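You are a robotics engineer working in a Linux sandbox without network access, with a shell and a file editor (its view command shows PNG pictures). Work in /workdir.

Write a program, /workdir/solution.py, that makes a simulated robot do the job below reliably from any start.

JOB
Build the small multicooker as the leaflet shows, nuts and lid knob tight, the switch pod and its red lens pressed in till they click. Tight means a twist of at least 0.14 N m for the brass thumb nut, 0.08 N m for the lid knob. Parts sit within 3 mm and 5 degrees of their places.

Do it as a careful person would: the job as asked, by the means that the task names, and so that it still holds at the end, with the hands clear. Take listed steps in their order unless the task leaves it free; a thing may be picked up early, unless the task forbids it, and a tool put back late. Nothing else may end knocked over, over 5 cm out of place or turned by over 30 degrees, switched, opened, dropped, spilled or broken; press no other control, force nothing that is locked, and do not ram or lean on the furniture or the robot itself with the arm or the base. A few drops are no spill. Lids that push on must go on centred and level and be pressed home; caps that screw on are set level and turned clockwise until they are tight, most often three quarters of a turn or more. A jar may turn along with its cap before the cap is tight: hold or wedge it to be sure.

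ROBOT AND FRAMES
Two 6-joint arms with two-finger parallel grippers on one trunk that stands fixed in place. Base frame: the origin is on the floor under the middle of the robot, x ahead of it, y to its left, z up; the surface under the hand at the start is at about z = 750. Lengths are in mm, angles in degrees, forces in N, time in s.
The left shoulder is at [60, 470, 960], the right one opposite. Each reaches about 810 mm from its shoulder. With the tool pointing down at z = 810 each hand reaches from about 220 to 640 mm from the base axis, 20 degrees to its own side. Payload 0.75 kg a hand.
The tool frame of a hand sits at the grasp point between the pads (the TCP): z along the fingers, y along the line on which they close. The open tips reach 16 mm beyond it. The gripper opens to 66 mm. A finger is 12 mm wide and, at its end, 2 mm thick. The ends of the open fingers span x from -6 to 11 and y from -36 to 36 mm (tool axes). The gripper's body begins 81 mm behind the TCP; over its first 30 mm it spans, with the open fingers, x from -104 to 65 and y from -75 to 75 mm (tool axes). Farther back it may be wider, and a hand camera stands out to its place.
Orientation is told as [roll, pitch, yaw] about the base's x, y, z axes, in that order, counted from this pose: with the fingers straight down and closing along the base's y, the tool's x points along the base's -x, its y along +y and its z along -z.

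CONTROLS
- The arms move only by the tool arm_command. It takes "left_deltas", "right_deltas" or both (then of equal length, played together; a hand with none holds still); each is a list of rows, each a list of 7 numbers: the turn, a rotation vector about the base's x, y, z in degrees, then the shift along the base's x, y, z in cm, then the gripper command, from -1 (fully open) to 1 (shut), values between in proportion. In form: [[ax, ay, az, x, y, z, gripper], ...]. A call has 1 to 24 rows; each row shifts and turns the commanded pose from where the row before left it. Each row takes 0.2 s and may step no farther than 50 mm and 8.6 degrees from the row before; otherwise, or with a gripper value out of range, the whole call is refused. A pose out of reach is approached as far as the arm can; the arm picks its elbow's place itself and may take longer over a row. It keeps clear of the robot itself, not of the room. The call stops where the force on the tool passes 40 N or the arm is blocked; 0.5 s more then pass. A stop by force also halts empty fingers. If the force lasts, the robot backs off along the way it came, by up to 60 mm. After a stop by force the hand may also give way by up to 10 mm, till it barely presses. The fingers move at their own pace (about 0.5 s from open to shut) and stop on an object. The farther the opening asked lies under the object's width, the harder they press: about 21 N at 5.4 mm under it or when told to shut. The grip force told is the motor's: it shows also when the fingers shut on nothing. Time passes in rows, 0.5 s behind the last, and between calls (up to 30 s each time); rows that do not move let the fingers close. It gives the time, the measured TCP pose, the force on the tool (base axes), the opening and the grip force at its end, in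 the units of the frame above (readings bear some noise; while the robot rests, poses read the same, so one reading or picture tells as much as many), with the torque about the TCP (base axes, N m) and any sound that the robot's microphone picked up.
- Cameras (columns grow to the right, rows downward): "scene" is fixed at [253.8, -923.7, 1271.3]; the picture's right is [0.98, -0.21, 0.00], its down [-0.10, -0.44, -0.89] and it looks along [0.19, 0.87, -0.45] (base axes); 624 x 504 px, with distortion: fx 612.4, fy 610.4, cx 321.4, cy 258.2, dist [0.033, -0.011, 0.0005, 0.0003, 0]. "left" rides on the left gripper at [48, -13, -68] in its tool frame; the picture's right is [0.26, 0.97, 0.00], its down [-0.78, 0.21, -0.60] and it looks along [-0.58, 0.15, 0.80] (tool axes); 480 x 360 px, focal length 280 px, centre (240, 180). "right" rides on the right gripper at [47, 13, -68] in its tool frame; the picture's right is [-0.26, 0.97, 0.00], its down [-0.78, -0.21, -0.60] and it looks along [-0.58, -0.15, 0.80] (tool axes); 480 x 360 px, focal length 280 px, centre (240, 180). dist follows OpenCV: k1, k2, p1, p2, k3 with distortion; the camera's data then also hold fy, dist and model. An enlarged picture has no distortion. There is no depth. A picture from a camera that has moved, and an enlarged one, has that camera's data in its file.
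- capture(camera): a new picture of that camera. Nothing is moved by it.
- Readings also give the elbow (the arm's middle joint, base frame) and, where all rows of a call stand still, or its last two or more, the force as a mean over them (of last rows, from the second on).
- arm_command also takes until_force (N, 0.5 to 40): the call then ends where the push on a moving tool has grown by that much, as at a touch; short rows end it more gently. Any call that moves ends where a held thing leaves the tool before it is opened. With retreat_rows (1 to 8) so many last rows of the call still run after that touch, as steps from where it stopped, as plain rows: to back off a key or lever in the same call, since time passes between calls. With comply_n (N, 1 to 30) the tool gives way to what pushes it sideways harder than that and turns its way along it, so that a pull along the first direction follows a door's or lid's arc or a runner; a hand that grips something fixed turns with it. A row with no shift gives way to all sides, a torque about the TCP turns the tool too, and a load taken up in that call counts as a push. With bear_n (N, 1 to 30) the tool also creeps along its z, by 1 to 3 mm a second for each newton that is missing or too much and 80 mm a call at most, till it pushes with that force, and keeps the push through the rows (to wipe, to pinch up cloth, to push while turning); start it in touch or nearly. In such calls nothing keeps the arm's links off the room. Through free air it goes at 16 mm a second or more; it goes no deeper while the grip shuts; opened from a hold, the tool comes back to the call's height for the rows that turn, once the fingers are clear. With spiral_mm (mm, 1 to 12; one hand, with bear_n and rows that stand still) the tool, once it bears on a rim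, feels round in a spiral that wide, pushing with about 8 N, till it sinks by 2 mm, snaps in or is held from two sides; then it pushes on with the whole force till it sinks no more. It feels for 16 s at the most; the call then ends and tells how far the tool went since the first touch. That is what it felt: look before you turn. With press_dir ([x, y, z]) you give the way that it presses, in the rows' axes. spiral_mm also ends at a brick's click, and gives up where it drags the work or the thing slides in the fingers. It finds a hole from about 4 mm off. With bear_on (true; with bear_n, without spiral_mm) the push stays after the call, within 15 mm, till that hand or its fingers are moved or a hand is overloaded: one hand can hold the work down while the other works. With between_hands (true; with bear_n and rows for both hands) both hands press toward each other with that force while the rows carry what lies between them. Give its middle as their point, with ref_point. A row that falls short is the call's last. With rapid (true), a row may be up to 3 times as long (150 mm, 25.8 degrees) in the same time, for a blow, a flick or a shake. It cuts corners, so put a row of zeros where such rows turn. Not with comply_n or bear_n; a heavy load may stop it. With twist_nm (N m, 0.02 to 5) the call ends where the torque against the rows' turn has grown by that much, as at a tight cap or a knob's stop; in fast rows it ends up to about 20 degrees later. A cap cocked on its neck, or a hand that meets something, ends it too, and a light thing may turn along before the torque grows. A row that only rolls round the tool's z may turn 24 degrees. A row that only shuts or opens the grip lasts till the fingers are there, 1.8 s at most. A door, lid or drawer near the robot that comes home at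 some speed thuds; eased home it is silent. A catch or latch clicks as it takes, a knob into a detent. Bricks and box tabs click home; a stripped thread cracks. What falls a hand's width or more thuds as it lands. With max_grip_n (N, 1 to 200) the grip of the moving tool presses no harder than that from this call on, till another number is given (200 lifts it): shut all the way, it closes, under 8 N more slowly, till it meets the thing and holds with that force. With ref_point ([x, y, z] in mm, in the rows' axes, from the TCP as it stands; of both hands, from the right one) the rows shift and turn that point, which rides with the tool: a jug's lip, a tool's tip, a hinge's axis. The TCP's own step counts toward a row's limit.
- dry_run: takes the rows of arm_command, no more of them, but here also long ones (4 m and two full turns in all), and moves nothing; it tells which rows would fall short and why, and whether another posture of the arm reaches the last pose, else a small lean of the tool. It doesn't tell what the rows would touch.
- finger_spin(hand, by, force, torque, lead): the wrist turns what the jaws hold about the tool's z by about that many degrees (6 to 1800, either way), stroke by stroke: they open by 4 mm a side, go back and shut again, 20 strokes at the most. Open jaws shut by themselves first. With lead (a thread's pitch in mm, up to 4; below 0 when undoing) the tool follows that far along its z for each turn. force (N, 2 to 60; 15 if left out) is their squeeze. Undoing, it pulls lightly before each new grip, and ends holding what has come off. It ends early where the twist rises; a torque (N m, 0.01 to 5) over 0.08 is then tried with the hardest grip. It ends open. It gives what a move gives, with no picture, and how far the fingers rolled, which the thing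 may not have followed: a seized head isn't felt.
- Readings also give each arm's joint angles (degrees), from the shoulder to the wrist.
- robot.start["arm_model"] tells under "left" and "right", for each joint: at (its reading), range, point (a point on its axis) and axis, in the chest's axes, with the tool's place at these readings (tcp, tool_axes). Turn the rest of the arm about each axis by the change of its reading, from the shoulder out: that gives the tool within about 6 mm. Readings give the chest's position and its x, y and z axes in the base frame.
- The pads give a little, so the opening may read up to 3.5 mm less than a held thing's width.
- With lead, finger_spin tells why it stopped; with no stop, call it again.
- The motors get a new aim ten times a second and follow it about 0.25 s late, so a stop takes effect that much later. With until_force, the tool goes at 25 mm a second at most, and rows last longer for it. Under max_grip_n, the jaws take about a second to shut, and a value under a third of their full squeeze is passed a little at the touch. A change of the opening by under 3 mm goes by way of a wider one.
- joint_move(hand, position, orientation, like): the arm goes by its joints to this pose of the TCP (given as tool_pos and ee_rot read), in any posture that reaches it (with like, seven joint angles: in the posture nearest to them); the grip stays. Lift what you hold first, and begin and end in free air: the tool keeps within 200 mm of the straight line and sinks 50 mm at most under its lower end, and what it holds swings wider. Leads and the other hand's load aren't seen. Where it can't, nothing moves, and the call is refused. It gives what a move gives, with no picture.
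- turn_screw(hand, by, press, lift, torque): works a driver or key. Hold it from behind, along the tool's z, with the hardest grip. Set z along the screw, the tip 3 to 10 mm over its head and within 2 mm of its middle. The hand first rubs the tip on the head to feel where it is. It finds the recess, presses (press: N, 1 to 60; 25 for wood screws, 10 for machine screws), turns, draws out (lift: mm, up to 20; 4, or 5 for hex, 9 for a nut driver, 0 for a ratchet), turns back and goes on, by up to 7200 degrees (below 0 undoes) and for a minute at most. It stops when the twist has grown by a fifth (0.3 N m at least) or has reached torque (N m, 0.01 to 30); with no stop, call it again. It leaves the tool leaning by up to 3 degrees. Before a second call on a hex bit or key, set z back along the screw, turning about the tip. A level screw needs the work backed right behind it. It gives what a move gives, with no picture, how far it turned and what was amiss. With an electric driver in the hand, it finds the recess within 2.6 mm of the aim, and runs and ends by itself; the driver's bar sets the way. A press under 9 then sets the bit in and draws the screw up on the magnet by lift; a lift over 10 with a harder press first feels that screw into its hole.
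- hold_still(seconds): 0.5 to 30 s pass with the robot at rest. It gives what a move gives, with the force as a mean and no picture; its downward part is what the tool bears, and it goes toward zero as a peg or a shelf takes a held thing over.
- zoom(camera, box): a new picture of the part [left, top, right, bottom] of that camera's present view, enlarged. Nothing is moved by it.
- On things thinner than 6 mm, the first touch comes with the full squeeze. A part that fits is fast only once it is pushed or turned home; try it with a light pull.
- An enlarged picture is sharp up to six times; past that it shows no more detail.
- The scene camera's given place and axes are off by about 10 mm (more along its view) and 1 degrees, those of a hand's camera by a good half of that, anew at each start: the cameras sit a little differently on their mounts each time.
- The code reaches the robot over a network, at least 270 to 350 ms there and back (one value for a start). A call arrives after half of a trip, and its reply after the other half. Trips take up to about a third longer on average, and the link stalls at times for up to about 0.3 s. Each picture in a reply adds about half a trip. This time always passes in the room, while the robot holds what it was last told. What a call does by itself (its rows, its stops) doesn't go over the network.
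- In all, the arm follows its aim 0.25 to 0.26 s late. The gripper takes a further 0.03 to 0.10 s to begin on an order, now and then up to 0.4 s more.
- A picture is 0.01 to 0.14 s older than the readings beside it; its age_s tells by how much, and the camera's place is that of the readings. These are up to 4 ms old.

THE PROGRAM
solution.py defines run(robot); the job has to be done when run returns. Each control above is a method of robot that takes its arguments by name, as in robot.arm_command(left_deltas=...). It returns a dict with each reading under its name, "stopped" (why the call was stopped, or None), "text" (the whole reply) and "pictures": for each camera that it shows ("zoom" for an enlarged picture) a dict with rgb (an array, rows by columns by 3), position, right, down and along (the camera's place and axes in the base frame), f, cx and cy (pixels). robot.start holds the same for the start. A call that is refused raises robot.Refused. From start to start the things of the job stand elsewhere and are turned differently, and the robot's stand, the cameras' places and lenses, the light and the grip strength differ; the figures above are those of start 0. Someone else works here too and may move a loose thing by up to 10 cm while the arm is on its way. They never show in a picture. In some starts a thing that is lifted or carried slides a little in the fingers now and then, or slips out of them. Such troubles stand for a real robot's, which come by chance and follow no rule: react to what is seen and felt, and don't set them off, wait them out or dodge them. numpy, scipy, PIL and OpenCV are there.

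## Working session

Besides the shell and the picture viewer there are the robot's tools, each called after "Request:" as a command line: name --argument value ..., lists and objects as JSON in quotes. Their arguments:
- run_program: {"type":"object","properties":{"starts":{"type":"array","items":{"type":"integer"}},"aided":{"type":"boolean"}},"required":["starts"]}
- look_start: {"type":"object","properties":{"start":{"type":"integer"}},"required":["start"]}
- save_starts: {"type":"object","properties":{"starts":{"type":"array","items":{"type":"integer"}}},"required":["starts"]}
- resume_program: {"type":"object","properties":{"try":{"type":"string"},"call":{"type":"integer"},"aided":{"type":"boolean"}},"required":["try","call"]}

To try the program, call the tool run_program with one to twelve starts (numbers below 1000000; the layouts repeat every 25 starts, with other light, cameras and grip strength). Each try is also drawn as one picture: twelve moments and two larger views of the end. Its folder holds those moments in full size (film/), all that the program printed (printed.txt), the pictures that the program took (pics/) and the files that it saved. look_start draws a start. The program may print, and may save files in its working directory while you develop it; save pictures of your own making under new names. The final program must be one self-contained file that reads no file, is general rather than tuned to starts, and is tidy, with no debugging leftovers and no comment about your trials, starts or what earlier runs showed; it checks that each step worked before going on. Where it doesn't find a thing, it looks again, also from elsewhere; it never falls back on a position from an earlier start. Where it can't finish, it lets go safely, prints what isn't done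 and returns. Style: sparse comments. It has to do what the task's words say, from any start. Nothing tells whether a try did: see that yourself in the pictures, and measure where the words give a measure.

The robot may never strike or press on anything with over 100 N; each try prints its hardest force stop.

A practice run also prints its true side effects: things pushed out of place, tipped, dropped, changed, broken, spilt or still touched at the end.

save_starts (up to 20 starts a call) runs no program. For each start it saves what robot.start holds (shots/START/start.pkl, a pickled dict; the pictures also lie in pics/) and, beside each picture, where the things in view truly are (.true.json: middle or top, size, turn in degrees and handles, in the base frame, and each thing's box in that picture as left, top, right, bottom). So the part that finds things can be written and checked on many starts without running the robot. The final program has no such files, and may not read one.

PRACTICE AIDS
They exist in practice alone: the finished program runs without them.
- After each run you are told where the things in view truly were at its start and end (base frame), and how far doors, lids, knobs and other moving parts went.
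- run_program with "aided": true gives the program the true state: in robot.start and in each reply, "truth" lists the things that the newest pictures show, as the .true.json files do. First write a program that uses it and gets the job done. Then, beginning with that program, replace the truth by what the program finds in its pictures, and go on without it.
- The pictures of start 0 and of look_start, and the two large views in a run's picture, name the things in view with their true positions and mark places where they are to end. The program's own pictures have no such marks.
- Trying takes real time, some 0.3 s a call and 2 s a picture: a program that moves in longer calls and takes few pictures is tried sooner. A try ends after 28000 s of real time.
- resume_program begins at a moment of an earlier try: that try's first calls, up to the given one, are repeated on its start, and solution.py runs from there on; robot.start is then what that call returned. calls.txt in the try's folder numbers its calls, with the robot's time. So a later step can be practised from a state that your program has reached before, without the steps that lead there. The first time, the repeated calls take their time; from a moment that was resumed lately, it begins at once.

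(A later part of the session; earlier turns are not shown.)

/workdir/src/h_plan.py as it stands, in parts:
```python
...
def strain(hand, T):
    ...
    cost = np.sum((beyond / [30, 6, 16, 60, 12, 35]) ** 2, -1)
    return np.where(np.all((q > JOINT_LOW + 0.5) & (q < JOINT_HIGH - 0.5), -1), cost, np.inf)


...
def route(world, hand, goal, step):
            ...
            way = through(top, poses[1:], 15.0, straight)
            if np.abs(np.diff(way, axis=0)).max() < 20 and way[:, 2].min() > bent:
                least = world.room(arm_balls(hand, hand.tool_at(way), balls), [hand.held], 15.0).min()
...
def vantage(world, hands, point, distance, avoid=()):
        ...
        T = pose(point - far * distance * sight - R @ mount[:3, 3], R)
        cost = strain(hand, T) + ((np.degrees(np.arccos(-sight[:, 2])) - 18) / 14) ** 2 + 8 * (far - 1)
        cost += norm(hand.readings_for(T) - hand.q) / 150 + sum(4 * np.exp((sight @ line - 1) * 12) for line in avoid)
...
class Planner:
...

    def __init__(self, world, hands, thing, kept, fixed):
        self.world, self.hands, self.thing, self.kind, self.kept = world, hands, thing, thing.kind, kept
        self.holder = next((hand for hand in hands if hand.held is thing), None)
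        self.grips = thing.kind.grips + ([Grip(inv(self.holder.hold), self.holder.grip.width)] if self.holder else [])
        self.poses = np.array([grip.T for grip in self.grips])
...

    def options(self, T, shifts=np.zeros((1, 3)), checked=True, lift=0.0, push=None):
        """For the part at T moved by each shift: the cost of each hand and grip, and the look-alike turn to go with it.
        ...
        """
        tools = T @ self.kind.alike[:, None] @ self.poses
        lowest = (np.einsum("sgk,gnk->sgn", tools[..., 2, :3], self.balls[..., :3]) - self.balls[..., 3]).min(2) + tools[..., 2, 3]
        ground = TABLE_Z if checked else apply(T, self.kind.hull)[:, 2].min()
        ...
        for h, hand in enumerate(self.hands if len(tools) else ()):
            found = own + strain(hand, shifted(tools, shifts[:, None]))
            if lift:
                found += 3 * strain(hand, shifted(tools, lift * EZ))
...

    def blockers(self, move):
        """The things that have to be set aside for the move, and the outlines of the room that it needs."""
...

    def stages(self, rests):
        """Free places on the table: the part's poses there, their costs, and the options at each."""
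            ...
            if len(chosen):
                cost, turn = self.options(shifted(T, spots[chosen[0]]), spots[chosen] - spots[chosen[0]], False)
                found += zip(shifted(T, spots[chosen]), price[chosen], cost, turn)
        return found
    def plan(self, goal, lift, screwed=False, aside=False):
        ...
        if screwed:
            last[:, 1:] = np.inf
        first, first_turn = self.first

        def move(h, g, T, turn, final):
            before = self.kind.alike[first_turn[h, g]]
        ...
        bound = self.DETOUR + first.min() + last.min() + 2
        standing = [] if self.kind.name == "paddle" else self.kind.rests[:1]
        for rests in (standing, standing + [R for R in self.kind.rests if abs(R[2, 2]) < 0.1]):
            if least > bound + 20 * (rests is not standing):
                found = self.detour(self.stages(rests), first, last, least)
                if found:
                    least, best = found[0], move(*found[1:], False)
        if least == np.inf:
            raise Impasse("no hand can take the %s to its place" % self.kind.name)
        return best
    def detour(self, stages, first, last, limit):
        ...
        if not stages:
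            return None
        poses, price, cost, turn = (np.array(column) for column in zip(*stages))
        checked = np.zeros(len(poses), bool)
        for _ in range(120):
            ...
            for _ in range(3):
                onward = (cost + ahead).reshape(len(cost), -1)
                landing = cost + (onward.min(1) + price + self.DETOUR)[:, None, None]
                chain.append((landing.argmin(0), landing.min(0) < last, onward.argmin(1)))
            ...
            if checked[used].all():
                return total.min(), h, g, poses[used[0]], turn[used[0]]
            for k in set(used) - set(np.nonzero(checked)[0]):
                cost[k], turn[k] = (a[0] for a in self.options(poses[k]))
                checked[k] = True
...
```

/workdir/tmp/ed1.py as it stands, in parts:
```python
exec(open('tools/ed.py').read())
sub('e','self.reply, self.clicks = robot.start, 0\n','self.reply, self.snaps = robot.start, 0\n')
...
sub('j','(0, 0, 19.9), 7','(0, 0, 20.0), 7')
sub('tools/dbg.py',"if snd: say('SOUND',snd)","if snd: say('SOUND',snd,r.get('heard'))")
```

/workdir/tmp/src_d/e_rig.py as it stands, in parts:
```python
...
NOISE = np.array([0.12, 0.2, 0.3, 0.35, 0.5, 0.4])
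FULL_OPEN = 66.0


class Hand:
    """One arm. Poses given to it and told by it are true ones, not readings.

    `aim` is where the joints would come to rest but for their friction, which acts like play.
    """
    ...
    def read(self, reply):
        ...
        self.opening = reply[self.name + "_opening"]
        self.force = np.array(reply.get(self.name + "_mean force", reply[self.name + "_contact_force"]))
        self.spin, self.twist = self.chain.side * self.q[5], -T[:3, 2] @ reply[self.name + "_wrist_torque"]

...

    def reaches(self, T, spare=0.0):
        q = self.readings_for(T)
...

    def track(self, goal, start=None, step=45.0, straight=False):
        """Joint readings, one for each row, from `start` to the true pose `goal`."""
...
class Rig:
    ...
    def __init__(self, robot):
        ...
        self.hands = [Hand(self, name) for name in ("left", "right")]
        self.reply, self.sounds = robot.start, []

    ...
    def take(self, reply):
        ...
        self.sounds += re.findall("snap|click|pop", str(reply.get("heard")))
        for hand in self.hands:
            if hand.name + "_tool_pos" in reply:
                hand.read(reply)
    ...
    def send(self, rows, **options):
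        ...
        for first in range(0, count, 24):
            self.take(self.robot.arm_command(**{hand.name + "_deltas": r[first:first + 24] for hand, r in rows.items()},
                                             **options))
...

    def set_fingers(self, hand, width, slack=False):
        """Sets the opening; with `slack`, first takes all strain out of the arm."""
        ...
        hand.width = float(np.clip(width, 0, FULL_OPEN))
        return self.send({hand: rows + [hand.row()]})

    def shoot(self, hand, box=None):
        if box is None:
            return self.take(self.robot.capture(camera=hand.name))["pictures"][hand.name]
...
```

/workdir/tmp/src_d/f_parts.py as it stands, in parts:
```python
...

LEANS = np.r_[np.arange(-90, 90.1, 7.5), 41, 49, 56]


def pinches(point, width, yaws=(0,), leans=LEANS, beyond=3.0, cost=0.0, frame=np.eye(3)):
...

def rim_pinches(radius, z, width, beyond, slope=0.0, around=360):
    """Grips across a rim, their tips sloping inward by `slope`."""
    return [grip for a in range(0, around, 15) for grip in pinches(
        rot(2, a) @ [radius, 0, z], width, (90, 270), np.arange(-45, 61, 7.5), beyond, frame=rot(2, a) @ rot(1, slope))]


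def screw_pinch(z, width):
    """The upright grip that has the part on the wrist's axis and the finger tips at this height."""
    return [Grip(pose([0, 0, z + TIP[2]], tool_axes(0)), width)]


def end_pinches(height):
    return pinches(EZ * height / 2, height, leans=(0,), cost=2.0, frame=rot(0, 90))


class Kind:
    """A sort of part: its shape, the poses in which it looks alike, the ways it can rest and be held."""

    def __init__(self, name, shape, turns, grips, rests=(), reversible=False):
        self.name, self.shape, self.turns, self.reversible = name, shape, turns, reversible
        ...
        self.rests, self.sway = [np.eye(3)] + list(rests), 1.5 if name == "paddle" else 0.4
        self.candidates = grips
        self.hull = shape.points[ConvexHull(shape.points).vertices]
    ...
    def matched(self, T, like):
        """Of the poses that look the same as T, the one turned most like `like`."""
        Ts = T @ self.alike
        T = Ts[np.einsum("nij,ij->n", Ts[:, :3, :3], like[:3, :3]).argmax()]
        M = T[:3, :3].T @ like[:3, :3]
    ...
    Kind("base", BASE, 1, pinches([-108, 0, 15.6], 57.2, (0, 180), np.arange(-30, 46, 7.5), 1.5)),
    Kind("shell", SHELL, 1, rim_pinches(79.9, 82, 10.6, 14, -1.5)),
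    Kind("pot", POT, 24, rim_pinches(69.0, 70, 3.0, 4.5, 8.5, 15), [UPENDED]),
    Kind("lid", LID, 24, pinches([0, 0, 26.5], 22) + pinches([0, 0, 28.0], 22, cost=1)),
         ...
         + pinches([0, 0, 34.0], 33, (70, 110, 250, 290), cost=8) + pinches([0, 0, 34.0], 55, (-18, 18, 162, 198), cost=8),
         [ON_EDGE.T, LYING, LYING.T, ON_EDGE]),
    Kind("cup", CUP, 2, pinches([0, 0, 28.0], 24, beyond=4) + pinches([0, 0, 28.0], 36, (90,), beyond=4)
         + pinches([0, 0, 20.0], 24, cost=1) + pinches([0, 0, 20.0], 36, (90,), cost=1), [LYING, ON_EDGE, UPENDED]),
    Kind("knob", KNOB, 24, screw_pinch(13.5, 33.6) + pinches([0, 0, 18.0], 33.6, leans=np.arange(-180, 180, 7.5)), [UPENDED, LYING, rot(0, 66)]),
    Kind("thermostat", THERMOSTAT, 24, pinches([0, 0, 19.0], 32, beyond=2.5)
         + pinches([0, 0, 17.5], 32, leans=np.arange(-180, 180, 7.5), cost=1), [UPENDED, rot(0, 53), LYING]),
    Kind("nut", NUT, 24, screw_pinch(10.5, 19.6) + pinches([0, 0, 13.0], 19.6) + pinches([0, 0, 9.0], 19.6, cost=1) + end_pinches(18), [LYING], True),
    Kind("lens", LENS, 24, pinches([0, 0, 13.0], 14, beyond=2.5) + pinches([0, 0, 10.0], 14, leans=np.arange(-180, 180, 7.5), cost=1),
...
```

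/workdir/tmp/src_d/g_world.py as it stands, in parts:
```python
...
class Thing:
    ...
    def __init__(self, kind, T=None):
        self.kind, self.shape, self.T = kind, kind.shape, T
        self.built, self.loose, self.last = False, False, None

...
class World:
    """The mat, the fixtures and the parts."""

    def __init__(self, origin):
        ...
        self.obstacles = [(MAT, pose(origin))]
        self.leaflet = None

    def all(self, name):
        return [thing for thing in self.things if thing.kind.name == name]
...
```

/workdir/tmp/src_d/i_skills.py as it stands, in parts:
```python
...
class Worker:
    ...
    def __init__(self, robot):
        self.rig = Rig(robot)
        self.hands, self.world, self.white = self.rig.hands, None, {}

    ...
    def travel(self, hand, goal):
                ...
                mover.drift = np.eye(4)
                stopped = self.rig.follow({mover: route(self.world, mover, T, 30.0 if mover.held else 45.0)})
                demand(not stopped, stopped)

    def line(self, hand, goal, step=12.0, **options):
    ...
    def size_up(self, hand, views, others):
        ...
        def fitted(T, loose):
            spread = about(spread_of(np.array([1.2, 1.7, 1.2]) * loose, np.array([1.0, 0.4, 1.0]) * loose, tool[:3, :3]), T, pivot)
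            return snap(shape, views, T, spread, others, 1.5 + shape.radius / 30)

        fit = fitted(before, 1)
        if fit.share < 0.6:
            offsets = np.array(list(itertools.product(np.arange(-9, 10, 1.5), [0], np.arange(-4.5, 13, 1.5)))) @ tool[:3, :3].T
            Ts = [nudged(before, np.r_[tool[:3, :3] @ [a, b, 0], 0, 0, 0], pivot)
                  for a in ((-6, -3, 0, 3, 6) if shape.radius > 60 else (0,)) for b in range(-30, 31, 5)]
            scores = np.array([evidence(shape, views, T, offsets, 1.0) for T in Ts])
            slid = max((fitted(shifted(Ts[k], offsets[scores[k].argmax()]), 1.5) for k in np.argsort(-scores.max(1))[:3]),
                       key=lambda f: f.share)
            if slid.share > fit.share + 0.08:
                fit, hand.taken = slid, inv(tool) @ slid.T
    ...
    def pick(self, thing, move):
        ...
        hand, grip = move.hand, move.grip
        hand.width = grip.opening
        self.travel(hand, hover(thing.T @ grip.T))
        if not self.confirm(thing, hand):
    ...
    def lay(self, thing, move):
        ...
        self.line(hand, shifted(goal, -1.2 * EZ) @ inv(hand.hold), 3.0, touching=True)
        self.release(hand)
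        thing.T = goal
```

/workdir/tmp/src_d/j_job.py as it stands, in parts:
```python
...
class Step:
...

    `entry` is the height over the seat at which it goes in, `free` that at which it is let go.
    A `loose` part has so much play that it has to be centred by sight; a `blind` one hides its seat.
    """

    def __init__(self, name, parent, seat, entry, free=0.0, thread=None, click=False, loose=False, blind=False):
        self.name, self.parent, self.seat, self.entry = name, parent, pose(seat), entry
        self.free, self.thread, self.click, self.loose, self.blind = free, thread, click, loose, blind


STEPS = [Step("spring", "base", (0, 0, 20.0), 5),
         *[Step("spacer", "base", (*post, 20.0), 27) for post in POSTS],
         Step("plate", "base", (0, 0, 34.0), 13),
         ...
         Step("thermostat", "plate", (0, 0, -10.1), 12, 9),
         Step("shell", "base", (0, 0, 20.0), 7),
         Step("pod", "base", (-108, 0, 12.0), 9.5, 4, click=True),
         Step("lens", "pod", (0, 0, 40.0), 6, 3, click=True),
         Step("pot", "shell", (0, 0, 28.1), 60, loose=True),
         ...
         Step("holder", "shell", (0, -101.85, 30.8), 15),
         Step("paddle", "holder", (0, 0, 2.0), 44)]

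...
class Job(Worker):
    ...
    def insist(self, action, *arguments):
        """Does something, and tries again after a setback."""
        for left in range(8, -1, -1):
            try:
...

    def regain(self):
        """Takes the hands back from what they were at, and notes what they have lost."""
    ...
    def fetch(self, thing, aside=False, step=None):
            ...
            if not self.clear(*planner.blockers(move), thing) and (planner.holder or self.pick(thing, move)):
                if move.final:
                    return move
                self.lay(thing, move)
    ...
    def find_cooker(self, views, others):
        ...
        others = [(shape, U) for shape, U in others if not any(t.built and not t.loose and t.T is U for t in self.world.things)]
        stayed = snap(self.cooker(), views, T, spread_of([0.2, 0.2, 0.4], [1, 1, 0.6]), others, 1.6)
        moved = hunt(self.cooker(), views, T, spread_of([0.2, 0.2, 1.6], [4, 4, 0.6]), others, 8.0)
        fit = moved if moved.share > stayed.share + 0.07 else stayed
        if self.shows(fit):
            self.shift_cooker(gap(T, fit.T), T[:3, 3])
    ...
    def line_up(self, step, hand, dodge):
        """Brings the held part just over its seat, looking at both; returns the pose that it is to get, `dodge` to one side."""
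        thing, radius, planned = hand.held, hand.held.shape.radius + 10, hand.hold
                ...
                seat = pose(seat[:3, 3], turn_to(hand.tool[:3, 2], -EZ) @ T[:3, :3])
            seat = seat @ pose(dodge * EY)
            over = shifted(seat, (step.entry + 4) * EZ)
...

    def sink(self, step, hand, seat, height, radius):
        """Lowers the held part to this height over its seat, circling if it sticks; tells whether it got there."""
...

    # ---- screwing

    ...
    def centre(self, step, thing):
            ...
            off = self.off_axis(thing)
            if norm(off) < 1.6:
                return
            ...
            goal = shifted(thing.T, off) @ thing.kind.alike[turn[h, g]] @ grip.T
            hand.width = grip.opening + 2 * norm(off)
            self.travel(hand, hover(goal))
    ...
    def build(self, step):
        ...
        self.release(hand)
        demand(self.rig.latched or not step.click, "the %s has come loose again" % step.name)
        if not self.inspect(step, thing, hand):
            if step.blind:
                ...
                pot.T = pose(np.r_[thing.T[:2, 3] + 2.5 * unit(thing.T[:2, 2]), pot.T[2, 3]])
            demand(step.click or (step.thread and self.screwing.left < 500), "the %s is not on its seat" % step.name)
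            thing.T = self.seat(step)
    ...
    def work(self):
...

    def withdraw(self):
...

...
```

```bash
cd /workdir && cat tools/ed.py && cp -r src tmp/src_e && cat > tmp/e1.py <<'EOF'
exec(open('tools/ed.py').read())
# ---- rig
sub('e','''FULL_OPEN = 66.0

''','''FULL_OPEN = 66.0
# Balls on the tool that the robot keeps out of the corner (x, z) of its own stand.
GUARD = np.array([(x, side * y, z, radius) for side in (1, -1) for x, y, z, radius in (
    (3, 35, 4, 22), (0, 38, -46, 40), (0, 56, -88, 34), (51, 13, -79, 23), (-98, 11, -111, 26))], float)
STAND_CORNER = np.array([173.0, 833.0])

''')
between('e','    def reaches(self, T, spare=0.0):','    def track(self','''    def clears_stand(self, q):
        balls = apply(self.chain.forward(q), GUARD[:, :3])
        return np.all(norm(np.maximum(balls[..., ::2] - STAND_CORNER, 0)) > GUARD[:, 3], -1)

    def allows(self, q, T):
        """Whether the arm can take the readings q, which are those of the poses T."""
        within = np.array(np.all((q > JOINT_LOW + 0.5) & (q < JOINT_HIGH - 0.5), -1))
        near = within & np.all(T[..., ::2, 3] < STAND_CORNER + 150, -1)
        within[near] = self.clears_stand(q[near])
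        return within

    def reaches(self, T):
        return self.allows(self.readings_for(T), T)

''')
between('e','        self.reply, self.sounds = robot.start, []','        for hand in self.hands:\n            if hand.name + "_tool_pos"','''        self.snapped = self.popped = False

    def take(self, reply):
        self.snapped |= "snap" in str(reply.get("heard"))
        self.popped |= "pop" in str(reply.get("heard"))
''')
between('e','            self.take(self.robot.arm_command(**{hand.name','        return None\n\n    def follow','''            reply = self.take(self.robot.arm_command(**{hand.name + "_deltas": r[first:first + 24] for hand, r in rows.items()},
                                                     **options))
            short = np.array(re.findall(r"short by ([\\d.]+) mm and ([\\d.]+) deg", reply["text"]), float).reshape(-1, 2)
            if reply["stopped"] or np.any(short > [4, 2]):
                for hand in rows:
                    hand.aim, hand.lessons = hand.q, 0
                return reply["stopped"] or "a pose is out of reach"
''')
sub('e','''    def set_fingers(self''','''    def bear_down(self, hand, by):
        """Aims the tool `by` mm lower with the shoulder alone; the other joints' friction keeps it from pushing sideways."""
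        lift = max(hand.aim[1], hand.q[1] + PLAY[1]) + np.degrees(by / norm((hand.tool[:3, 3] - hand.chain.shoulder)[:2]))
        last, hand.aim = hand.command(hand.aim), np.r_[hand.aim[0], lift, hand.aim[2:]]
        return self.send({hand: [hand.row(gap(last, hand.command(hand.aim))), hand.row()]})

    def set_fingers(self''')
# ---- parts
between('f','def rim_pinches(','def screw_pinch','''def rim_pinches(radius, z, width, beyond, slope=0.0, around=360):
    """Grips across a rim, their tips sloping inward by `slope`."""
    return [grip for a in range(0, around, 15) for grip in pinches(
        rot(2, a) @ [radius, 0, z], width, (90, 270), np.arange(-45, 61, 7.5), beyond, frame=rot(2, a) @ rot(1, slope))]


def wall_pinches(*dimensions, marks=(), **options):
    """Grips on a thin wall, which sways in leaning fingers; one of the `marks` should lie under the hand's camera."""
    grips = rim_pinches(*dimensions, **options)
    for grip in grips:
        in_view = [abs(x - 22) < 38 and abs(y) < 50 for x, y, _ in apply(inv(grip.T), np.reshape(marks, (-1, 3)))]
        grip.cost = (np.degrees(np.arcsin(grip.T[2, 0])) / 7.5) ** 2 + 5 * (len(marks) > 0 and not any(in_view))
    return grips


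''')
between('f','''    def __init__(self, name, shape, turns, grips, rests=(), reversible=False):''','''        self.candidates = grips''','''    def __init__(self, name, shape, turns, grips, rests=(), reversible=False, presses=()):
        self.name, self.shape, self.turns, self.reversible, self.presses = name, shape, turns, reversible, list(presses)
        self.round, self.middle = turns == 24, EZ * shape.centre
        self.over = pose(2 * self.middle, rot(0, 180))
        spins = pose((0, 0, 0), rot(2, np.arange(turns) * 360 / turns))
        self.looks = np.r_[spins, spins @ self.over] if reversible or name == "nut" else spins
        self.alike = self.looks if reversible else spins
        self.rests = [np.eye(3)] + list(rests)
        self.sway, self.drop = (1.5, 5.0) if name == "paddle" else (0.4, 0.0)
''')
sub('f','''    """A sort of part: its shape, the poses in which it looks alike, the ways it can rest and be held."""''','''    """A sort of part: its shape, the ways in which it can rest, be held and be pressed home.

    In the poses `alike` it serves the same, in those of `looks` it looks the same: a nut takes its thread one way up only.
    It may stand awry by `sway` degrees, and be let go `drop` mm over the table.
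    """''')
sub('f','Ts = T @ self.alike\n','Ts = T @ self.looks\n')
sub('f','rim_pinches(79.9, 82, 10.6, 14, -1.5))','wall_pinches(79.9, 82, 10.6, 14, -1.5, marks=mirrored([(0, 102, 46)])))')
sub('f','rim_pinches(69.0, 70, 3.0, 4.5, 8.5, 15), [UPENDED])','wall_pinches(69.0, 70, 3.0, 4.5, 8.5, 15), [UPENDED])')
sub('f','''         [ON_EDGE.T, LYING, LYING.T, ON_EDGE]),''','''         [ON_EDGE.T, LYING, LYING.T, ON_EDGE], presses=pinches([0, 0, 39.4], 32 - SPARE, (0, 180), LEANS[8:17], 0)),''')
sub('f','''pinches([0, 0, 9.0], 19.6, cost=1) + end_pinches(18), [LYING], True),''','''pinches([0, 0, 9.0], 19.6, leans=ALL_ROUND, cost=1)
         + end_pinches(18), [LYING, UPENDED]),''')
sub('f','''leans=np.arange(-180, 180, 7.5), cost=1),
         [LYING]),''','''leans=ALL_ROUND, cost=1),
         [LYING], presses=pinches([0, 0, 14.0], 1 - SPARE, leans=LEANS[8:17], beyond=-7)),''')
s=open('src/f_parts.py').read().replace('leans=np.arange(-180, 180, 7.5)','leans=ALL_ROUND').replace('LEANS = np.r_[np.arange(-90, 90.1, 7.5), 41, 49, 56]\n','LEANS = np.r_[np.arange(-90, 90.1, 7.5), 41, 49, 56]\nALL_ROUND = np.arange(-180, 180, 7.5)\n'); open('src/f_parts.py','w').write(s)
# ---- world
sub('g','''        self.leaflet = None

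''','''        self.leaflet, self.shunned = None, []

''')
sub('g','''    """The mat, the fixtures and the parts."""''','''    """The mat, the fixtures and the parts; `shunned` holds the hands and tool poses with which something has failed."""''')
# ---- plan
sub('h','''    return np.where(np.all((q > JOINT_LOW + 0.5) & (q < JOINT_HIGH - 0.5), -1), cost, np.inf)
''','''    return np.where(hand.allows(q, T), cost, np.inf)


def misgivings(world, hand, T):
    """What it costs that the tool poses T are like those with which the hand has failed."""
    cost = 0.0
    for failed in (U for h, U in world.shunned if h is hand):
        apart, turned = norm(T[..., :3, 3] - failed[:3, 3]), 3 - np.einsum("...ij,ij", T[..., :3, :3], failed[:3, :3])
        cost += 4 * np.exp(-(apart / 25) ** 2 - turned / 0.06) + 1.5 * np.exp(-(apart / 60) ** 2)
    return cost
''')
sub('h','''way[:, 2].min() > bent:''','''way[:, 2].min() > bent and hand.clears_stand(way).all():''')
sub('h','''cost = strain(hand, T) + ((np.degrees''','''cost = strain(hand, T) + misgivings(world, hand, T) + ((np.degrees''')
sub('h','''    def __init__(self, world, hands, thing, kept, fixed):''','''    def __init__(self, world, hands, thing, kept, fixed, grips=None):''')
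sub('h','''self.grips = thing.kind.grips + (''','''self.grips = (grips or thing.kind.grips) + (''')
sub('h','''checked=True, lift=0.0, push=None):''','''checked=True, lift=0.0, push=None, drop=0.0):''')
sub('h','''        tools = T @ self.kind.alike[:, None] @ self.poses
''','''        tools = shifted(T, drop * EZ) @ self.kind.alike[:, None] @ self.poses
''')
sub('h','''            found = own + strain(hand, shifted(tools, shifts[:, None]))
''','''            poses = shifted(tools, shifts[:, None])
            found = own + strain(hand, poses) + misgivings(self.world, hand, poses)
''')
sub('h','''    def stages(self, rests):''','''    def stopovers(self, T, shifts=np.zeros((1, 3)), checked=True):
        """The options for setting the part down at T moved by each shift, and the costs of taking it up again."""
        down, turn = self.options(T, shifts, checked, drop=self.kind.drop)
        return down, turn, self.options(T, shifts, checked)[0] if self.kind.drop else down

    def stages(self, rests):''')
sub('h','''                cost, turn = self.options(shifted(T, spots[chosen[0]]), spots[chosen] - spots[chosen[0]], False)
                found += zip(shifted(T, spots[chosen]), price[chosen], cost, turn)''','''                options = self.stopovers(shifted(T, spots[chosen[0]]), spots[chosen] - spots[chosen[0]], False)
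                found += zip(shifted(T, spots[chosen]), price[chosen], *options)''')
sub('h','''            last[:, 1:] = np.inf
''','''            last[:, 1:] = np.inf
            elbows = np.array([hand.readings_for(goal @ self.poses[0])[2] for hand in self.hands])
            last[:, 0] += (np.maximum(62 - elbows, 0) / 6) ** 2
''')
between('h','''        standing = [] if self.kind.name == "paddle"''','''                if found:''','''        standing = [] if self.kind.name == "paddle" else self.kind.rests[:1]
        lying, upended = ([R for R in self.kind.rests if abs(R[2, 2] - z) < 0.1] for z in (0, -1))
        stages = []
        for rests, limit in ((standing, bound), (lying, bound + 20), (upended, 1e6)):
            if least > limit and rests:
                stages += self.stages(rests)
                found = self.detour(stages, first, last, least)
''')
sub('h','''        poses, price, cost, turn = (np.array(column) for column in zip(*stages))''','''        poses, price, down, turn, up = (np.array(column) for column in zip(*stages))''')
sub('h','''                onward = (cost + ahead).reshape(len(cost), -1)
                landing = cost + (''','''                onward = (up + ahead).reshape(len(up), -1)
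                landing = down + (''')
sub('h','''h, g, poses[used[0]], turn[used[0]]''','''h, g, shifted(poses[used[0]], self.kind.drop * EZ), turn[used[0]]''')
sub('h','''                cost[k], turn[k] = (a[0] for a in self.options(poses[k]))''','''                down[k], turn[k], up[k] = (a[0] for a in self.stopovers(poses[k]))''')
EOF
python tmp/e1.py && cat tools/tele.py tools/tt.sh && cat src/d_view.py | sed -n '/^def spread_of/,$p'
```

```text
def sub(f,a,b,n=1):
    f=f if '/' in f else __import__('glob').glob('/workdir/src/'+f+'_*.py')[0]
    s=open(f).read(); assert s.count(a)>=1,(f,a); open(f,'w').write(s.replace(a,b,n))
def between(f,a,b,new):
    f=f if '/' in f else __import__('glob').glob('/workdir/src/'+f+'_*.py')[0]
    s=open(f).read(); i=s.index(a); j=s.index(b,i) if b else len(s); open(f,'w').write(s[:i]+new+s[j:])
# tele.py starts... : plans the whole job with teleporting skills
exec(open('/workdir/tools/dev.py').read())
import time
exec(open('/workdir/tools/worlds.py').read()); exec(open('/workdir/tools/top.py').read())
np.set_printoptions(precision=0)
class FakeRobot:
    def __init__(s,k): s.start=pickle.load(open(f'/workdir/shots/{k}/start.pkl','rb'))
class Tele(Job):
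    def __init__(s,k,shift=(0,0)):
        super().__init__(FakeRobot(k%12)); s.rig.cal.x=pickle.load(open(f'/workdir/tmp/sv{k%12}.pkl','rb'))[1]; W=s.world=true_world(k) if k<12 else random_world(k); s.out=[]
        s.missing=[t.kind.name for t in W.things if t.T is None]
        W.things=[t for t in W.things if t.T is not None]; W.fence_leaflet()
        for h in s.hands: h.q=h.readings_for(parking(h))
        def follow(ways,**k):
            for h,w in ways.items(): h.q=w[-1]; h.opening=h.width if not h.held else h.grip.width
        s.rig.follow=follow
    def note(s,*a): s.out.append(' '.join(map(str,a)))
    def pick(s,t,m):
        h=m.hand; h.width=h.opening=m.grip.opening; s.travel(h,hover(t.T@m.grip.T)); h.q=h.readings_for(t.T@m.grip.T); h.grip=m.grip; h.held=t; h.hold=h.taken=inv(m.grip.T); h.opening=m.grip.width; h.width=0
        b=m.goal@m.grip.T
        s.note('%s:%s(t%.0f>%.0f e%.0f>%.0f%s)%s'%(t.kind.name,h.name[0],180-tilt_of(h.tool),180-tilt_of(b),h.q[2],h.readings_for(b)[2],' sk%.0f'%np.degrees(np.arcsin(abs(h.tool[2,1]))) if abs(h.tool[2,1])>.1 else '','' if m.final else '>%s'%m.goal[:2,3].round())); return True
    def release(s,h):
        h.held.T=h.tool@h.hold; h.held=None; h.width=h.opening=h.grip.opening; h.q=h.readings_for(hover(h.tool))
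    def lay(s,t,m):
        s.travel(m.hand,shifted(m.goal,14*EZ)@inv(m.hand.hold)); m.hand.q=m.hand.readings_for(m.goal@inv(m.hand.hold)); s.release(m.hand); t.T=m.goal
    def confirm(s,*a): return True
    def insert(s,st,h): h.q=h.readings_for(h.held.kind.matched(s.seat(st),h.tool@h.hold)@inv(h.hold))
    def screw(s,w): r=np.array(s.roll_range(w.hand,w.tool)); r[1]-r[0]<300 and s.note('roll',r)
    def inspect(s,st,t,h): s.look_at(t.middle,130+t.shape.radius); t.T=s.seat(st); return True
    def regain(s):
        e=sys.exc_info()[1]; raise e
    rig_latched=True
Rig.latched=True
def sim(k,shift=(0,0)):
    j=Tele(k,shift); t0=time.time(); res='ok'
    for i,st in enumerate(STEPS):
        if not [t for t in j.world.all(st.name) if not t.built]: continue
        try: j.build(st); j.done+=1
        except Setback as e:
            j.note('\n   FAIL',st.name,e,'\n'); res='FAIL'; cv2.imwrite(f'/workdir/tmp/fail{k}_{i}.png',top(j.world,j.site,tag='%d %s'%(k,str(e)[:40]))[...,::-1]); pickle.dump(([(t.T,t.built) for t in j.world.things],j.site,j.kept),open(f'/workdir/tmp/fail{k}_{i}.pkl','wb'))
            t=[t for t in j.world.all(st.name) if not t.built][0]; j.base.built=True; j.site=j.base.T; t.T=j.seat(st); t.built=True
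            for h in j.hands: h.held=None; h.q=h.readings_for(parking(h))
    print('== start',k,res,'origin',j.world.origin[:2],'site',j.site[:2,3],round(heading(j.site[:3,0])),'missing',j.missing,'%.0fs'%(time.time()-t0)); print('  ',' '.join(j.out if 'v' in sys.argv else [o for o in j.out if o[0] in '\nr' or max(map(int,re.findall(r'[t>](\d+)[> ]',o)[:2]))>44 or min(map(int,re.search(r'e(\d+)>(\d+)',o).groups()))<36]),len(j.out),flush=True)
if __name__=='__main__':
    for k in sys.argv[1:]: k.isdigit() and sim(int(k))
#!/bin/bash
# tt.sh starts... : tele on two CPUs
cd /workdir; rm -f tmp/fail*; A=(); B=(); i=0
for k in "$@"; do if ((i++%2)); then B+=($k); else A+=($k); fi; done
OMP_NUM_THREADS=1 python tools/tele.py "${A[@]}" > tmp/t1.txt 2>&1 & OMP_NUM_THREADS=1 python tools/tele.py "${B[@]}" > tmp/t2.txt 2>&1; wait; cat tmp/t1.txt tmp/t2.txt
def spread_of(turn, shift, R=np.eye(3)):
    """A pose's covariance from its turns and shifts about and along the axes R."""
    axes = np.kron(np.eye(2), R)
    return axes @ np.diag(np.square(np.r_[np.broadcast_to(turn, 3), np.broadcast_to(shift, 3)])) @ axes.T
```

```bash
cd /workdir && cat > tmp/e2.py <<'EOF'
exec(open('tools/ed.py').read())
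sub('e','self.snapped = self.popped = False','self.snapped, self.pops = False, 0')
sub('e','self.popped |= "pop" in str(reply.get("heard"))','self.pops += "pop" in str(reply.get("heard"))')
sub('e','''        self.force = np.array(reply.get(self.name + "_mean force", reply[self.name + "_contact_force"]))
''','''        self.squeeze = reply[self.name + "_grasp_force"]
''')
sub('e','''        return self.send({hand: rows + [hand.row()]})
''','''        self.send({hand: rows + [hand.row()]})
        if hand.opening < hand.width - 3 or (hand.opening > hand.width + 3 and hand.squeeze < 10):
            self.send({hand: [hand.row()] * 3})
''')
sub('g','self.built, self.loose, self.last = False, False, None','self.built, self.loose, self.clicked, self.last = False, False, False, None')
# ---- skills
sub('i','self.hands, self.world, self.white = self.rig.hands, None, {}','self.hands, self.world, self.white, self.attempt = self.rig.hands, None, {}, None')
sub('i','''                stopped = self.rig.follow({mover: route(self.world, mover, T, 30.0 if mover.held else 45.0)})
                demand(not stopped, stopped)
''','''                self.world.shunned.append((mover, T))
                stopped = self.rig.follow({mover: route(self.world, mover, T, 30.0 if mover.held else 45.0)})
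                demand(not stopped, stopped)
                self.world.shunned.pop()
''')
sub('i','''            return snap(shape, views, T, spread, others, 1.5 + shape.radius / 30)
''','''            twist = np.r_[T[:3, 2], 0, 0, 0] * (4.0 if hand.held.kind.name == "paddle" else 0.0)
            return snap(shape, views, T, spread + np.outer(twist, twist), others, 1.5 + shape.radius / 30)
''')
sub('i','''        if fit.share < 0.6:
''','''        if fit.share < (0.5 if shape.radius > 60 else 0.6):
''')
sub('i','''            scores = np.array([evidence(shape, views, T, offsets, 1.0) for T in Ts])''','''            if hand.held.kind.name == "paddle":
                Ts += list(before @ pose((0, 0, 0), rot(2, np.arange(-35, 36, 10.0))))
            scores = np.array([evidence(shape, views, T, offsets, 1.0) for T in Ts])''')
sub('i','''            if slid.share > fit.share + 0.08:''','''            if slid.share > fit.share + (0.12 if shape.radius > 60 else 0.08) + 15 / (slid.length + 50):''')
sub('i','''        hand.width = grip.opening
        self.travel(hand, hover(thing.T @ grip.T))''','''        hand.width, self.attempt = grip.opening, (hand, thing.T @ grip.T)
        self.travel(hand, hover(thing.T @ grip.T))''')
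sub('i','''        self.release(hand)
        thing.T = goal
''','''        self.release(hand)
        thing.T = shifted(goal, -thing.kind.drop * EZ)

    def press(self, thing):
        """Presses a part home with the finger tips, harder and harder; tells whether it clicked."""
        planner = Planner(self.world, self.hands, thing, [], self.world.things, thing.kind.presses)
        hand, grip = planner.cheapest(*planner.first)
        hand.width, self.attempt = grip.opening, (hand, thing.T @ grip.T)
        self.travel(hand, hover(thing.T @ grip.T, 0.6))
        views = [self.look(hand), self.look_closely(hand, thing.middle, thing.shape.radius + 12)]
        fit = snap(thing.shape, views, thing.T, about(spread_of(2, [2, 2, 1.5]), thing.T, thing.middle), self.world.solids([thing]), 3.0)
        goal = shifted(thing.T @ grip.T, (apply(fit.T, thing.kind.middle) - thing.middle) * (fit.share > 0.35))
        self.rig.snapped = False
        self.settle(hand, shifted(goal, 5 * EZ), 12.0, 0.8)
        self.line(hand, shifted(goal, EZ), 3.0, touching=True)
        for _ in range(7):
            if self.rig.snapped or self.rig.bear_down(hand, 2.0):
                break
        self.back_off(hand)
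        return self.rig.snapped
''')
sub('h','''    def blockers(self, move):''','''    def cheapest(self, cost, turn):
        """The hand and the grip of the cheapest of these options."""
        if cost.min() == np.inf:
            raise Impasse("no hand can get at the %s" % self.kind.name)
        h, g = np.unravel_index(cost.argmin(), cost.shape)
        return self.hands[h], Grip(self.kind.alike[turn[h, g]] @ self.poses[g], self.grips[g].width)

    def blockers(self, move):''')
# ---- job
between('j','''    `entry` is the height''','''STEPS = [''','''    `entry` is the height over the seat at which it goes in, `free` that at which it is let go.
    A `loose` part has so much play that it has to be centred by sight; a `blind` one hides its seat.
    The `dodges` are the offsets from the seat that are tried one after the other.
    """

    def __init__(self, name, parent, seat, entry, free=0.0, thread=None, loose=False, blind=False, dodges=(np.eye(4),) * 4):
        self.name, self.parent, self.seat, self.entry = name, parent, pose(seat), entry
        self.free, self.thread, self.loose, self.blind, self.dodges = free, thread, loose, blind, dodges


''')
sub('j','Step("shell", "base", (0, 0, 20.0), 7),','Step("shell", "base", (0, 0, 20.0), 7, dodges=pose((0, 0, 0), rot(2, [0, 3, -3, 6, -6]))),')
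sub('j','9.5, 4, click=True)','9.5, 4)')
sub('j','6, 3, click=True)','6, 5)')
sub('j','Step("paddle", "holder", (0, 0, 2.0), 44)]','Step("paddle", "holder", (0, 0, 2.0), 44, dodges=pose(np.outer([0, 3.5, -3.5, 0], EY)))]')
between('j','''        for left in range(8, -1, -1):''','''    def regain(self)''','''        for left in range(11, -1, -1):
            self.attempt = None
            try:
                return action(*arguments)
            except Exception as setback:
                print("Setback: %s" % setback)
                if not left:
                    raise
                if self.attempt:
                    self.world.shunned.append(self.attempt)
                self.regain()

''')
sub('j','''                if move.final:
                    return move''','''                self.attempt = move.hand, move.goal @ move.grip.T
                if move.final:
                    return move''')
between('j','''        stayed = snap(self.cooker()''','''        if self.shows(fit):''','''        cooker = self.cooker()
        stayed = snap(cooker, views, T, spread_of([0.2, 0.2, 0.4], [1, 1, 0.6]), others, 1.6)
        moved = hunt(cooker, views, T, spread_of([0.2, 0.2, 1.6], [4, 4, 0.6]), others, 8.0)
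        turned = max(moved.T @ pose((0, 0, 0), rot(2, np.arange(-12, 12.1, 1.5))),
                     key=lambda U: evidence(cooker, views, U, np.zeros((1, 3)), 1.2)[0])
        moved = max(moved, snap(cooker, views, turned, spread_of([0.2, 0.2, 1.5], [1.5, 1.5, 0.6]), others, 1.6), key=lambda f: f.share)
        fit = moved if moved.share > stayed.share + min(0.07, 100 / (moved.length + 1)) else stayed
''')
sub('j','''returns the pose that it is to get, `dodge` to one side."""''','''returns the pose that it is to get, offset by `dodge`."""''')
sub('j','seat = seat @ pose(dodge * EY)','seat = seat @ dodge')
between('j','''    def sink(self''','''    # ---- screwing''','''    def gauge(self, step, hand):
        """Where the held part is seen to be, counted from its seat."""
        thing, T, seat = hand.held, self.base.T, self.seat(step)[:3, 3]
        views = [self.look(hand)]
        views.append(self.look_closely(hand, apply(hand.tool @ hand.hold, thing.kind.middle) - 5 * EZ, thing.shape.radius + 14))
        held = self.size_up(hand, views[1:], self.world.solids([thing])).T
        fit = snap(self.cooker(), views, T, about(spread_of([0.3, 0.3, 0.5], [1, 1, 1.5]), T, seat), [(thing.shape, held)], 2.5)
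        return held[:3, 3] - (apply(fit.T @ inv(T), seat) if fit.share > 0.28 else seat)

    def sink(self, step, hand, seat, radius):
        """Lowers the held part to where it is to be let go, circling if it sticks; tells whether it got there."""
        for height in [step.entry - 4.5] * int(step.entry - step.free > 4) + [step.free - 2]:
            limit = max(height + 3.3, step.entry - 10)
            reached = self.lower(hand, seat, height, 2.5 if height > step.entry - 15 else 5.0)
            if reached > limit and not self.rig.snapped:
                self.wiggle(hand, seat, max(height, reached - 3.5), radius)
                reached = self.lower(hand, seat, height)
            if reached > limit and not self.rig.snapped:
                return False
        return True

    def ease_in(self, step, hand, seat):
        """As `sink`, but by sight and with no push to the side, which would break the pod out of its catch."""
        for height in (step.free - 2, step.free - 4.5):
            self.lower(hand, seat, height)
            off = self.gauge(step, hand)
            if self.rig.snapped or off[2] < step.entry - 1:
                return True
            if norm(off[:2]) > 1.3:
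                break
        return False

    def insert(self, step, hand):
        """Lowers the held part onto its seat."""
        thing = hand.held
        for radius, dodge in zip((1.8, 2.6, 1.8, 3.2, 2.6), step.dodges):
            seat, self.rig.snapped = self.line_up(step, hand, dodge), False
            entered = self.ease_in(step, hand, seat) if step.name == "lens" else self.sink(step, hand, seat, radius)
            upside_down = False
            if entered and step.name == "nut":
                self.lower(hand, seat, -3)
                upside_down = self.gauge(step, hand)[2] < step.free / 2
            if (entered and not upside_down) or (step.blind and radius > 3):
                thing.clicked = self.rig.snapped
                return
            self.line(hand, shifted(seat, (step.entry + 8) * EZ) @ inv(hand.hold), 5.0)
            if upside_down:
                hand.hold = hand.taken = hand.hold @ thing.kind.over
                raise Setback("the nut is upside down")
        raise Setback("the %s does not go in" % step.name)

    def latch(self, new=None):
        """Presses home what has popped out of its catch again, and the new part."""
        rig = self.rig
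        things = [t for name in ("pod", "lens") for t in self.world.all(name) if t.built or t is new]
        for _ in range(3):
            for thing in things:
                if not thing.clicked:
                    thing.clicked = self.press(thing)
                    demand(thing.clicked, "the %s does not click" % thing.kind.name)
                elif rig.pops and self.press(thing):
                    rig.pops -= 1
        if rig.pops:
            print("The pod or its lens may not be fast.")
        rig.pops = 0

''')
between('j','''            if norm(off) < 1.6:''','''            hand.width = grip.opening + 2''','''            if norm(off) < (1.1 if step.thread else 1.6):
                return
            planner = Planner(self.world, self.hands, thing, self.kept, self.world.things)
            hand, grip = planner.cheapest(*(a[0] for a in planner.options(shifted(thing.T, off), push=unit(off))))
            goal = shifted(thing.T, off) @ grip.T
''')
sub('j','''        demand(self.rig.latched or not step.click, "the %s has come loose again" % step.name)
''','''        self.latch(thing)
''')
sub('j','demand(step.click or (','demand(thing.clicked or (')
sub('j','''            self.done += 1
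            if step.loose:''','''            self.done, self.world.shunned = self.done + 1, []
            if step.loose:''')
between('j','''    def withdraw(self):''',None,'''    def withdraw(self):
        """Sets down what is still held, and parks both hands."""
        for hand in self.hands:
            if hand.held:
                self.fetch(hand.held, True)
        for hand in self.hands if self.world else ():
            self.travel(hand, parking(hand))

    def let_go(self):
        """Lowers what is still held till it touches, and lets go of it there."""
        for hand in self.hands:
            if hand.held:
                fall = apply(hand.tool @ hand.hold, hand.held.kind.hull)[:, 2].min() - TABLE_Z
                self.rig.line(hand, shifted(hand.tool, -fall * EZ), 5.0, touching=True, until_force=10)
                self.rig.set_fingers(hand, hand.grip.opening, slack=True)
                self.rig.line(hand, hover(hand.tool), 10.0)


def run(robot):
    job = Job(robot)
    try:
        job.work()
        print("The multicooker is built.")
    except Exception as setback:
        print("Not done: %s (%s)" % (", ".join(step.name for step in STEPS[job.done:]), setback))
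        job.regain()
    try:
        job.insist(job.withdraw)
    except Exception as setback:
        print("The hands are not parked (%s)" % setback)
        job.let_go()
''')
# ---- tools
sub('tools/dbg.py',",h.force))",'))')
sub('tools/dbg.py',"'F',h.force)","'F',s.robot.last.get(h.name+'_contact_force'))")
sub('tools/tele.py',"t.T=m.goal\n","t.T=shifted(m.goal,-t.kind.drop*EZ)\n    def press(s,t):\n        p=Planner(s.world,s.hands,t,[],s.world.things,t.kind.presses); h,g=p.cheapest(*p.first); h.width=h.opening=g.opening; s.travel(h,hover(t.T@g.T,.6)); s.note('press:%s(t%.0f>0 e%.0f>99)'%(h.name[0],180-tilt_of(t.T@g.T),h.q[2])); return True\n")
sub('tools/tele.py',"    rig_latched=True\nRig.latched=True\n","")
EOF
python tmp/e2.py && grep -n "force\|latched\|sounds\|\.click\b" src/*.py | cut -c1-140; tail -12 tools/dbg.py; time tools/tt.sh 0 1 2 3 4 5 6 7 8 9 10 11
```

```text
src/e_rig.py:38:        self.squeeze = reply[self.name + "_grasp_force"]
src/j_job.py:524:                self.rig.line(hand, shifted(hand.tool, -fall * EZ), 5.0, touching=True, until_force=10)
    try: job.work()
    except Exception as e: print('Not done:',e); job.regain()
    job.insist(job.withdraw)
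hook(Rig,'roll',lambda s,r,c,h,to,pace,**k:(pace<23 or k) and say('  roll %.0f->%.0f tw %.2f'%(c,h.spin,h.twist),'open',h.opening,'F',h.force),lambda s,h,*a,**k:h.spin)
hook(Job,'regrip',lambda s,r,c,w,spin,off:say('regrip %.2f'%LAST[0].share,'h %.1f'%(w.left/360),'z %.1f'%(LAST[0].T[2,3]-c[2,3]),'moved',gap(c,s.seat(w.step))[3:5],'in hand',w.hand.hold[:3,3],w.hand.opening,'t %.0f'%NOW[0]),lambda s,w,*a:s.seat(w.step))
_snap=snap; SNAPS=[]
def snap(*a,**k):
    SNAPS.append(_snap(*a,**k)); return SNAPS[-1]
hook(Job,'off_axis',lambda s,r,c,t:say('  off axis',t.kind.name,r[:2]))
_hunt=hunt
def hunt(*a,**k):
    SNAPS.append(_hunt(*a,**k)); return SNAPS[-1]
== start 0 FAIL origin [445.  29.] site [405.  89.] 12 missing [] 53s
   pot:r(t8>8 e82>51 sk8) paddle:l(t41>41 e27>78) 
   FAIL paddle there is no free way for the left arm 
 28
== start 2 ok origin [395.  79.] site [345.  79.] 0 missing [] 55s
   nut:l(t45>45 e132>63)>[543. 169.] nut:r(t48>52 e119>82)>[ 423. -161.] pot:r(t8>8 e77>66 sk8) 26
== start 4 ok origin [ 395. -171.] site [ 345. -171.] 0 missing [] 38s
   pot:r(t8>8 e67>71 sk8) 24
== start 6 FAIL origin [395. -71.] site [345. -71.] 0 missing [] 40s
   nut:r(t37>56 e53>72 sk15)>[ 543. -221.] pot:r(t8>8 e70>105 sk8) paddle:r(t15>15 e33>108) 
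   FAIL paddle there is no free way for the right arm 
 26
== start 8 FAIL origin [ 495. -121.] site [ 455. -136.] -12 missing [] 68s
   spring:r(t49>49 e42>69)>[ 583. -621.] spacer:r(t45>45 e92>88)>[ 633. -451.] shell:r(t23>23 e22>50) 
   FAIL shell there is no free way for the right arm 
 pot:r(t9>8 e56>116 sk9)>[ 393. -351.] pot:r(t9>8 e116>78 sk9) paddle:r(t30>30 e30>110) 
   FAIL paddle there is no free way for the right arm 
 34
== start 10 FAIL origin [495.  79.] site [425. 109.] 24 missing [] 42s
   nut:l(t0>0 e34>55) knob:l(t0>0 e34>63) holder:l(t7>8 e46>34) paddle:l(t41>41 e28>80) 
   FAIL paddle there is no free way for the left arm 
 29
== start 1 FAIL origin [495. -21.] site [ 425. -111.] -24 missing [] 67s
   spring:l(t47>45 e79>62 sk15) pot:r(t31>31 e96>32 sk9)>[563.  59.] pod:r(t45>45 e45>76)>[ 603. -361.] 
   FAIL cup there is no free way for the right arm 
 paddle:r(t45>45 e31>121) 
   FAIL paddle there is no free way for the right arm 
 30
== start 3 FAIL origin [445.  29.] site [385.  89.] 0 missing [] 56s
   nut:l(t45>45 e65>106)>[303. 369.] pot:r(t9>8 e80>56 sk9) paddle:l(t41>41 e28>82) 
   FAIL paddle there is no free way for the left arm 
 29
== start 5 FAIL origin [495.  79.] site [435. 109.] 24 missing [] 44s
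   nut:l(t0>0 e34>58) nut:l(t0>0 e34>51) thermostat:l(t45>45 e38>81)>[543. 259.] pot:r(t9>8 e63>105 sk9)>[ 403. -101.] pot:l(t8>8 e49>97 sk8) knob:l(t0>0 e33>59) holder:r(t37>38 e59>30) paddle:l(t41>41 e27>77) 
   FAIL paddle there is no free way for the left arm 
 30
== start 7 FAIL origin [445. -71.] site [ 395. -101.] 0 missing [] 54s
   
   FAIL spring no hand can take the spring to its place 
 spacer:l(t45>45 e46>58)>[293.  29.] 
   FAIL spacer no hand can take the spacer to its place 
 
   FAIL spacer no hand can take the spacer to its place 
 nut:r(t45>45 e111>71)>[ 563. -471.] nut:r(t8>7 e34>118)>[ 363. -331.] thermostat:r(t8>8 e24>87) shell:l(t8>8 e107>35) 
   FAIL shell there is no free way for the left arm 
 pot:r(t9>8 e98>103 sk9) 27
== start 9 FAIL origin [545.  29.] site [ 485. -166.] -24 missing [] 74s
   thermostat:r(t49>49 e38>68)>[393. -11.] pot:r(t9>8 e38>66 sk9)>[ 663. -291.] pot:r(t9>8 e67>98 sk9) knob:r(t45>45 e44>64)>[392.  93.] knob:l(t45>45 e55>68)>[393.  -1.] cup:r(t8>8 e103>31) 
   FAIL cup there is no free way for the right arm 
 
   FAIL paddle no hand can take the paddle to its place 
 34
== start 11 ok origin [ 395. -121.] site [ 355. -151.] 0 missing [] 41s
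   thermostat:r(t52>52 e63>70)>[ 553. -481.] pot:r(t9>8 e56>61 sk9) 25
real	5m45.809s
user	10m19.953s
sys	0m14.254s
```

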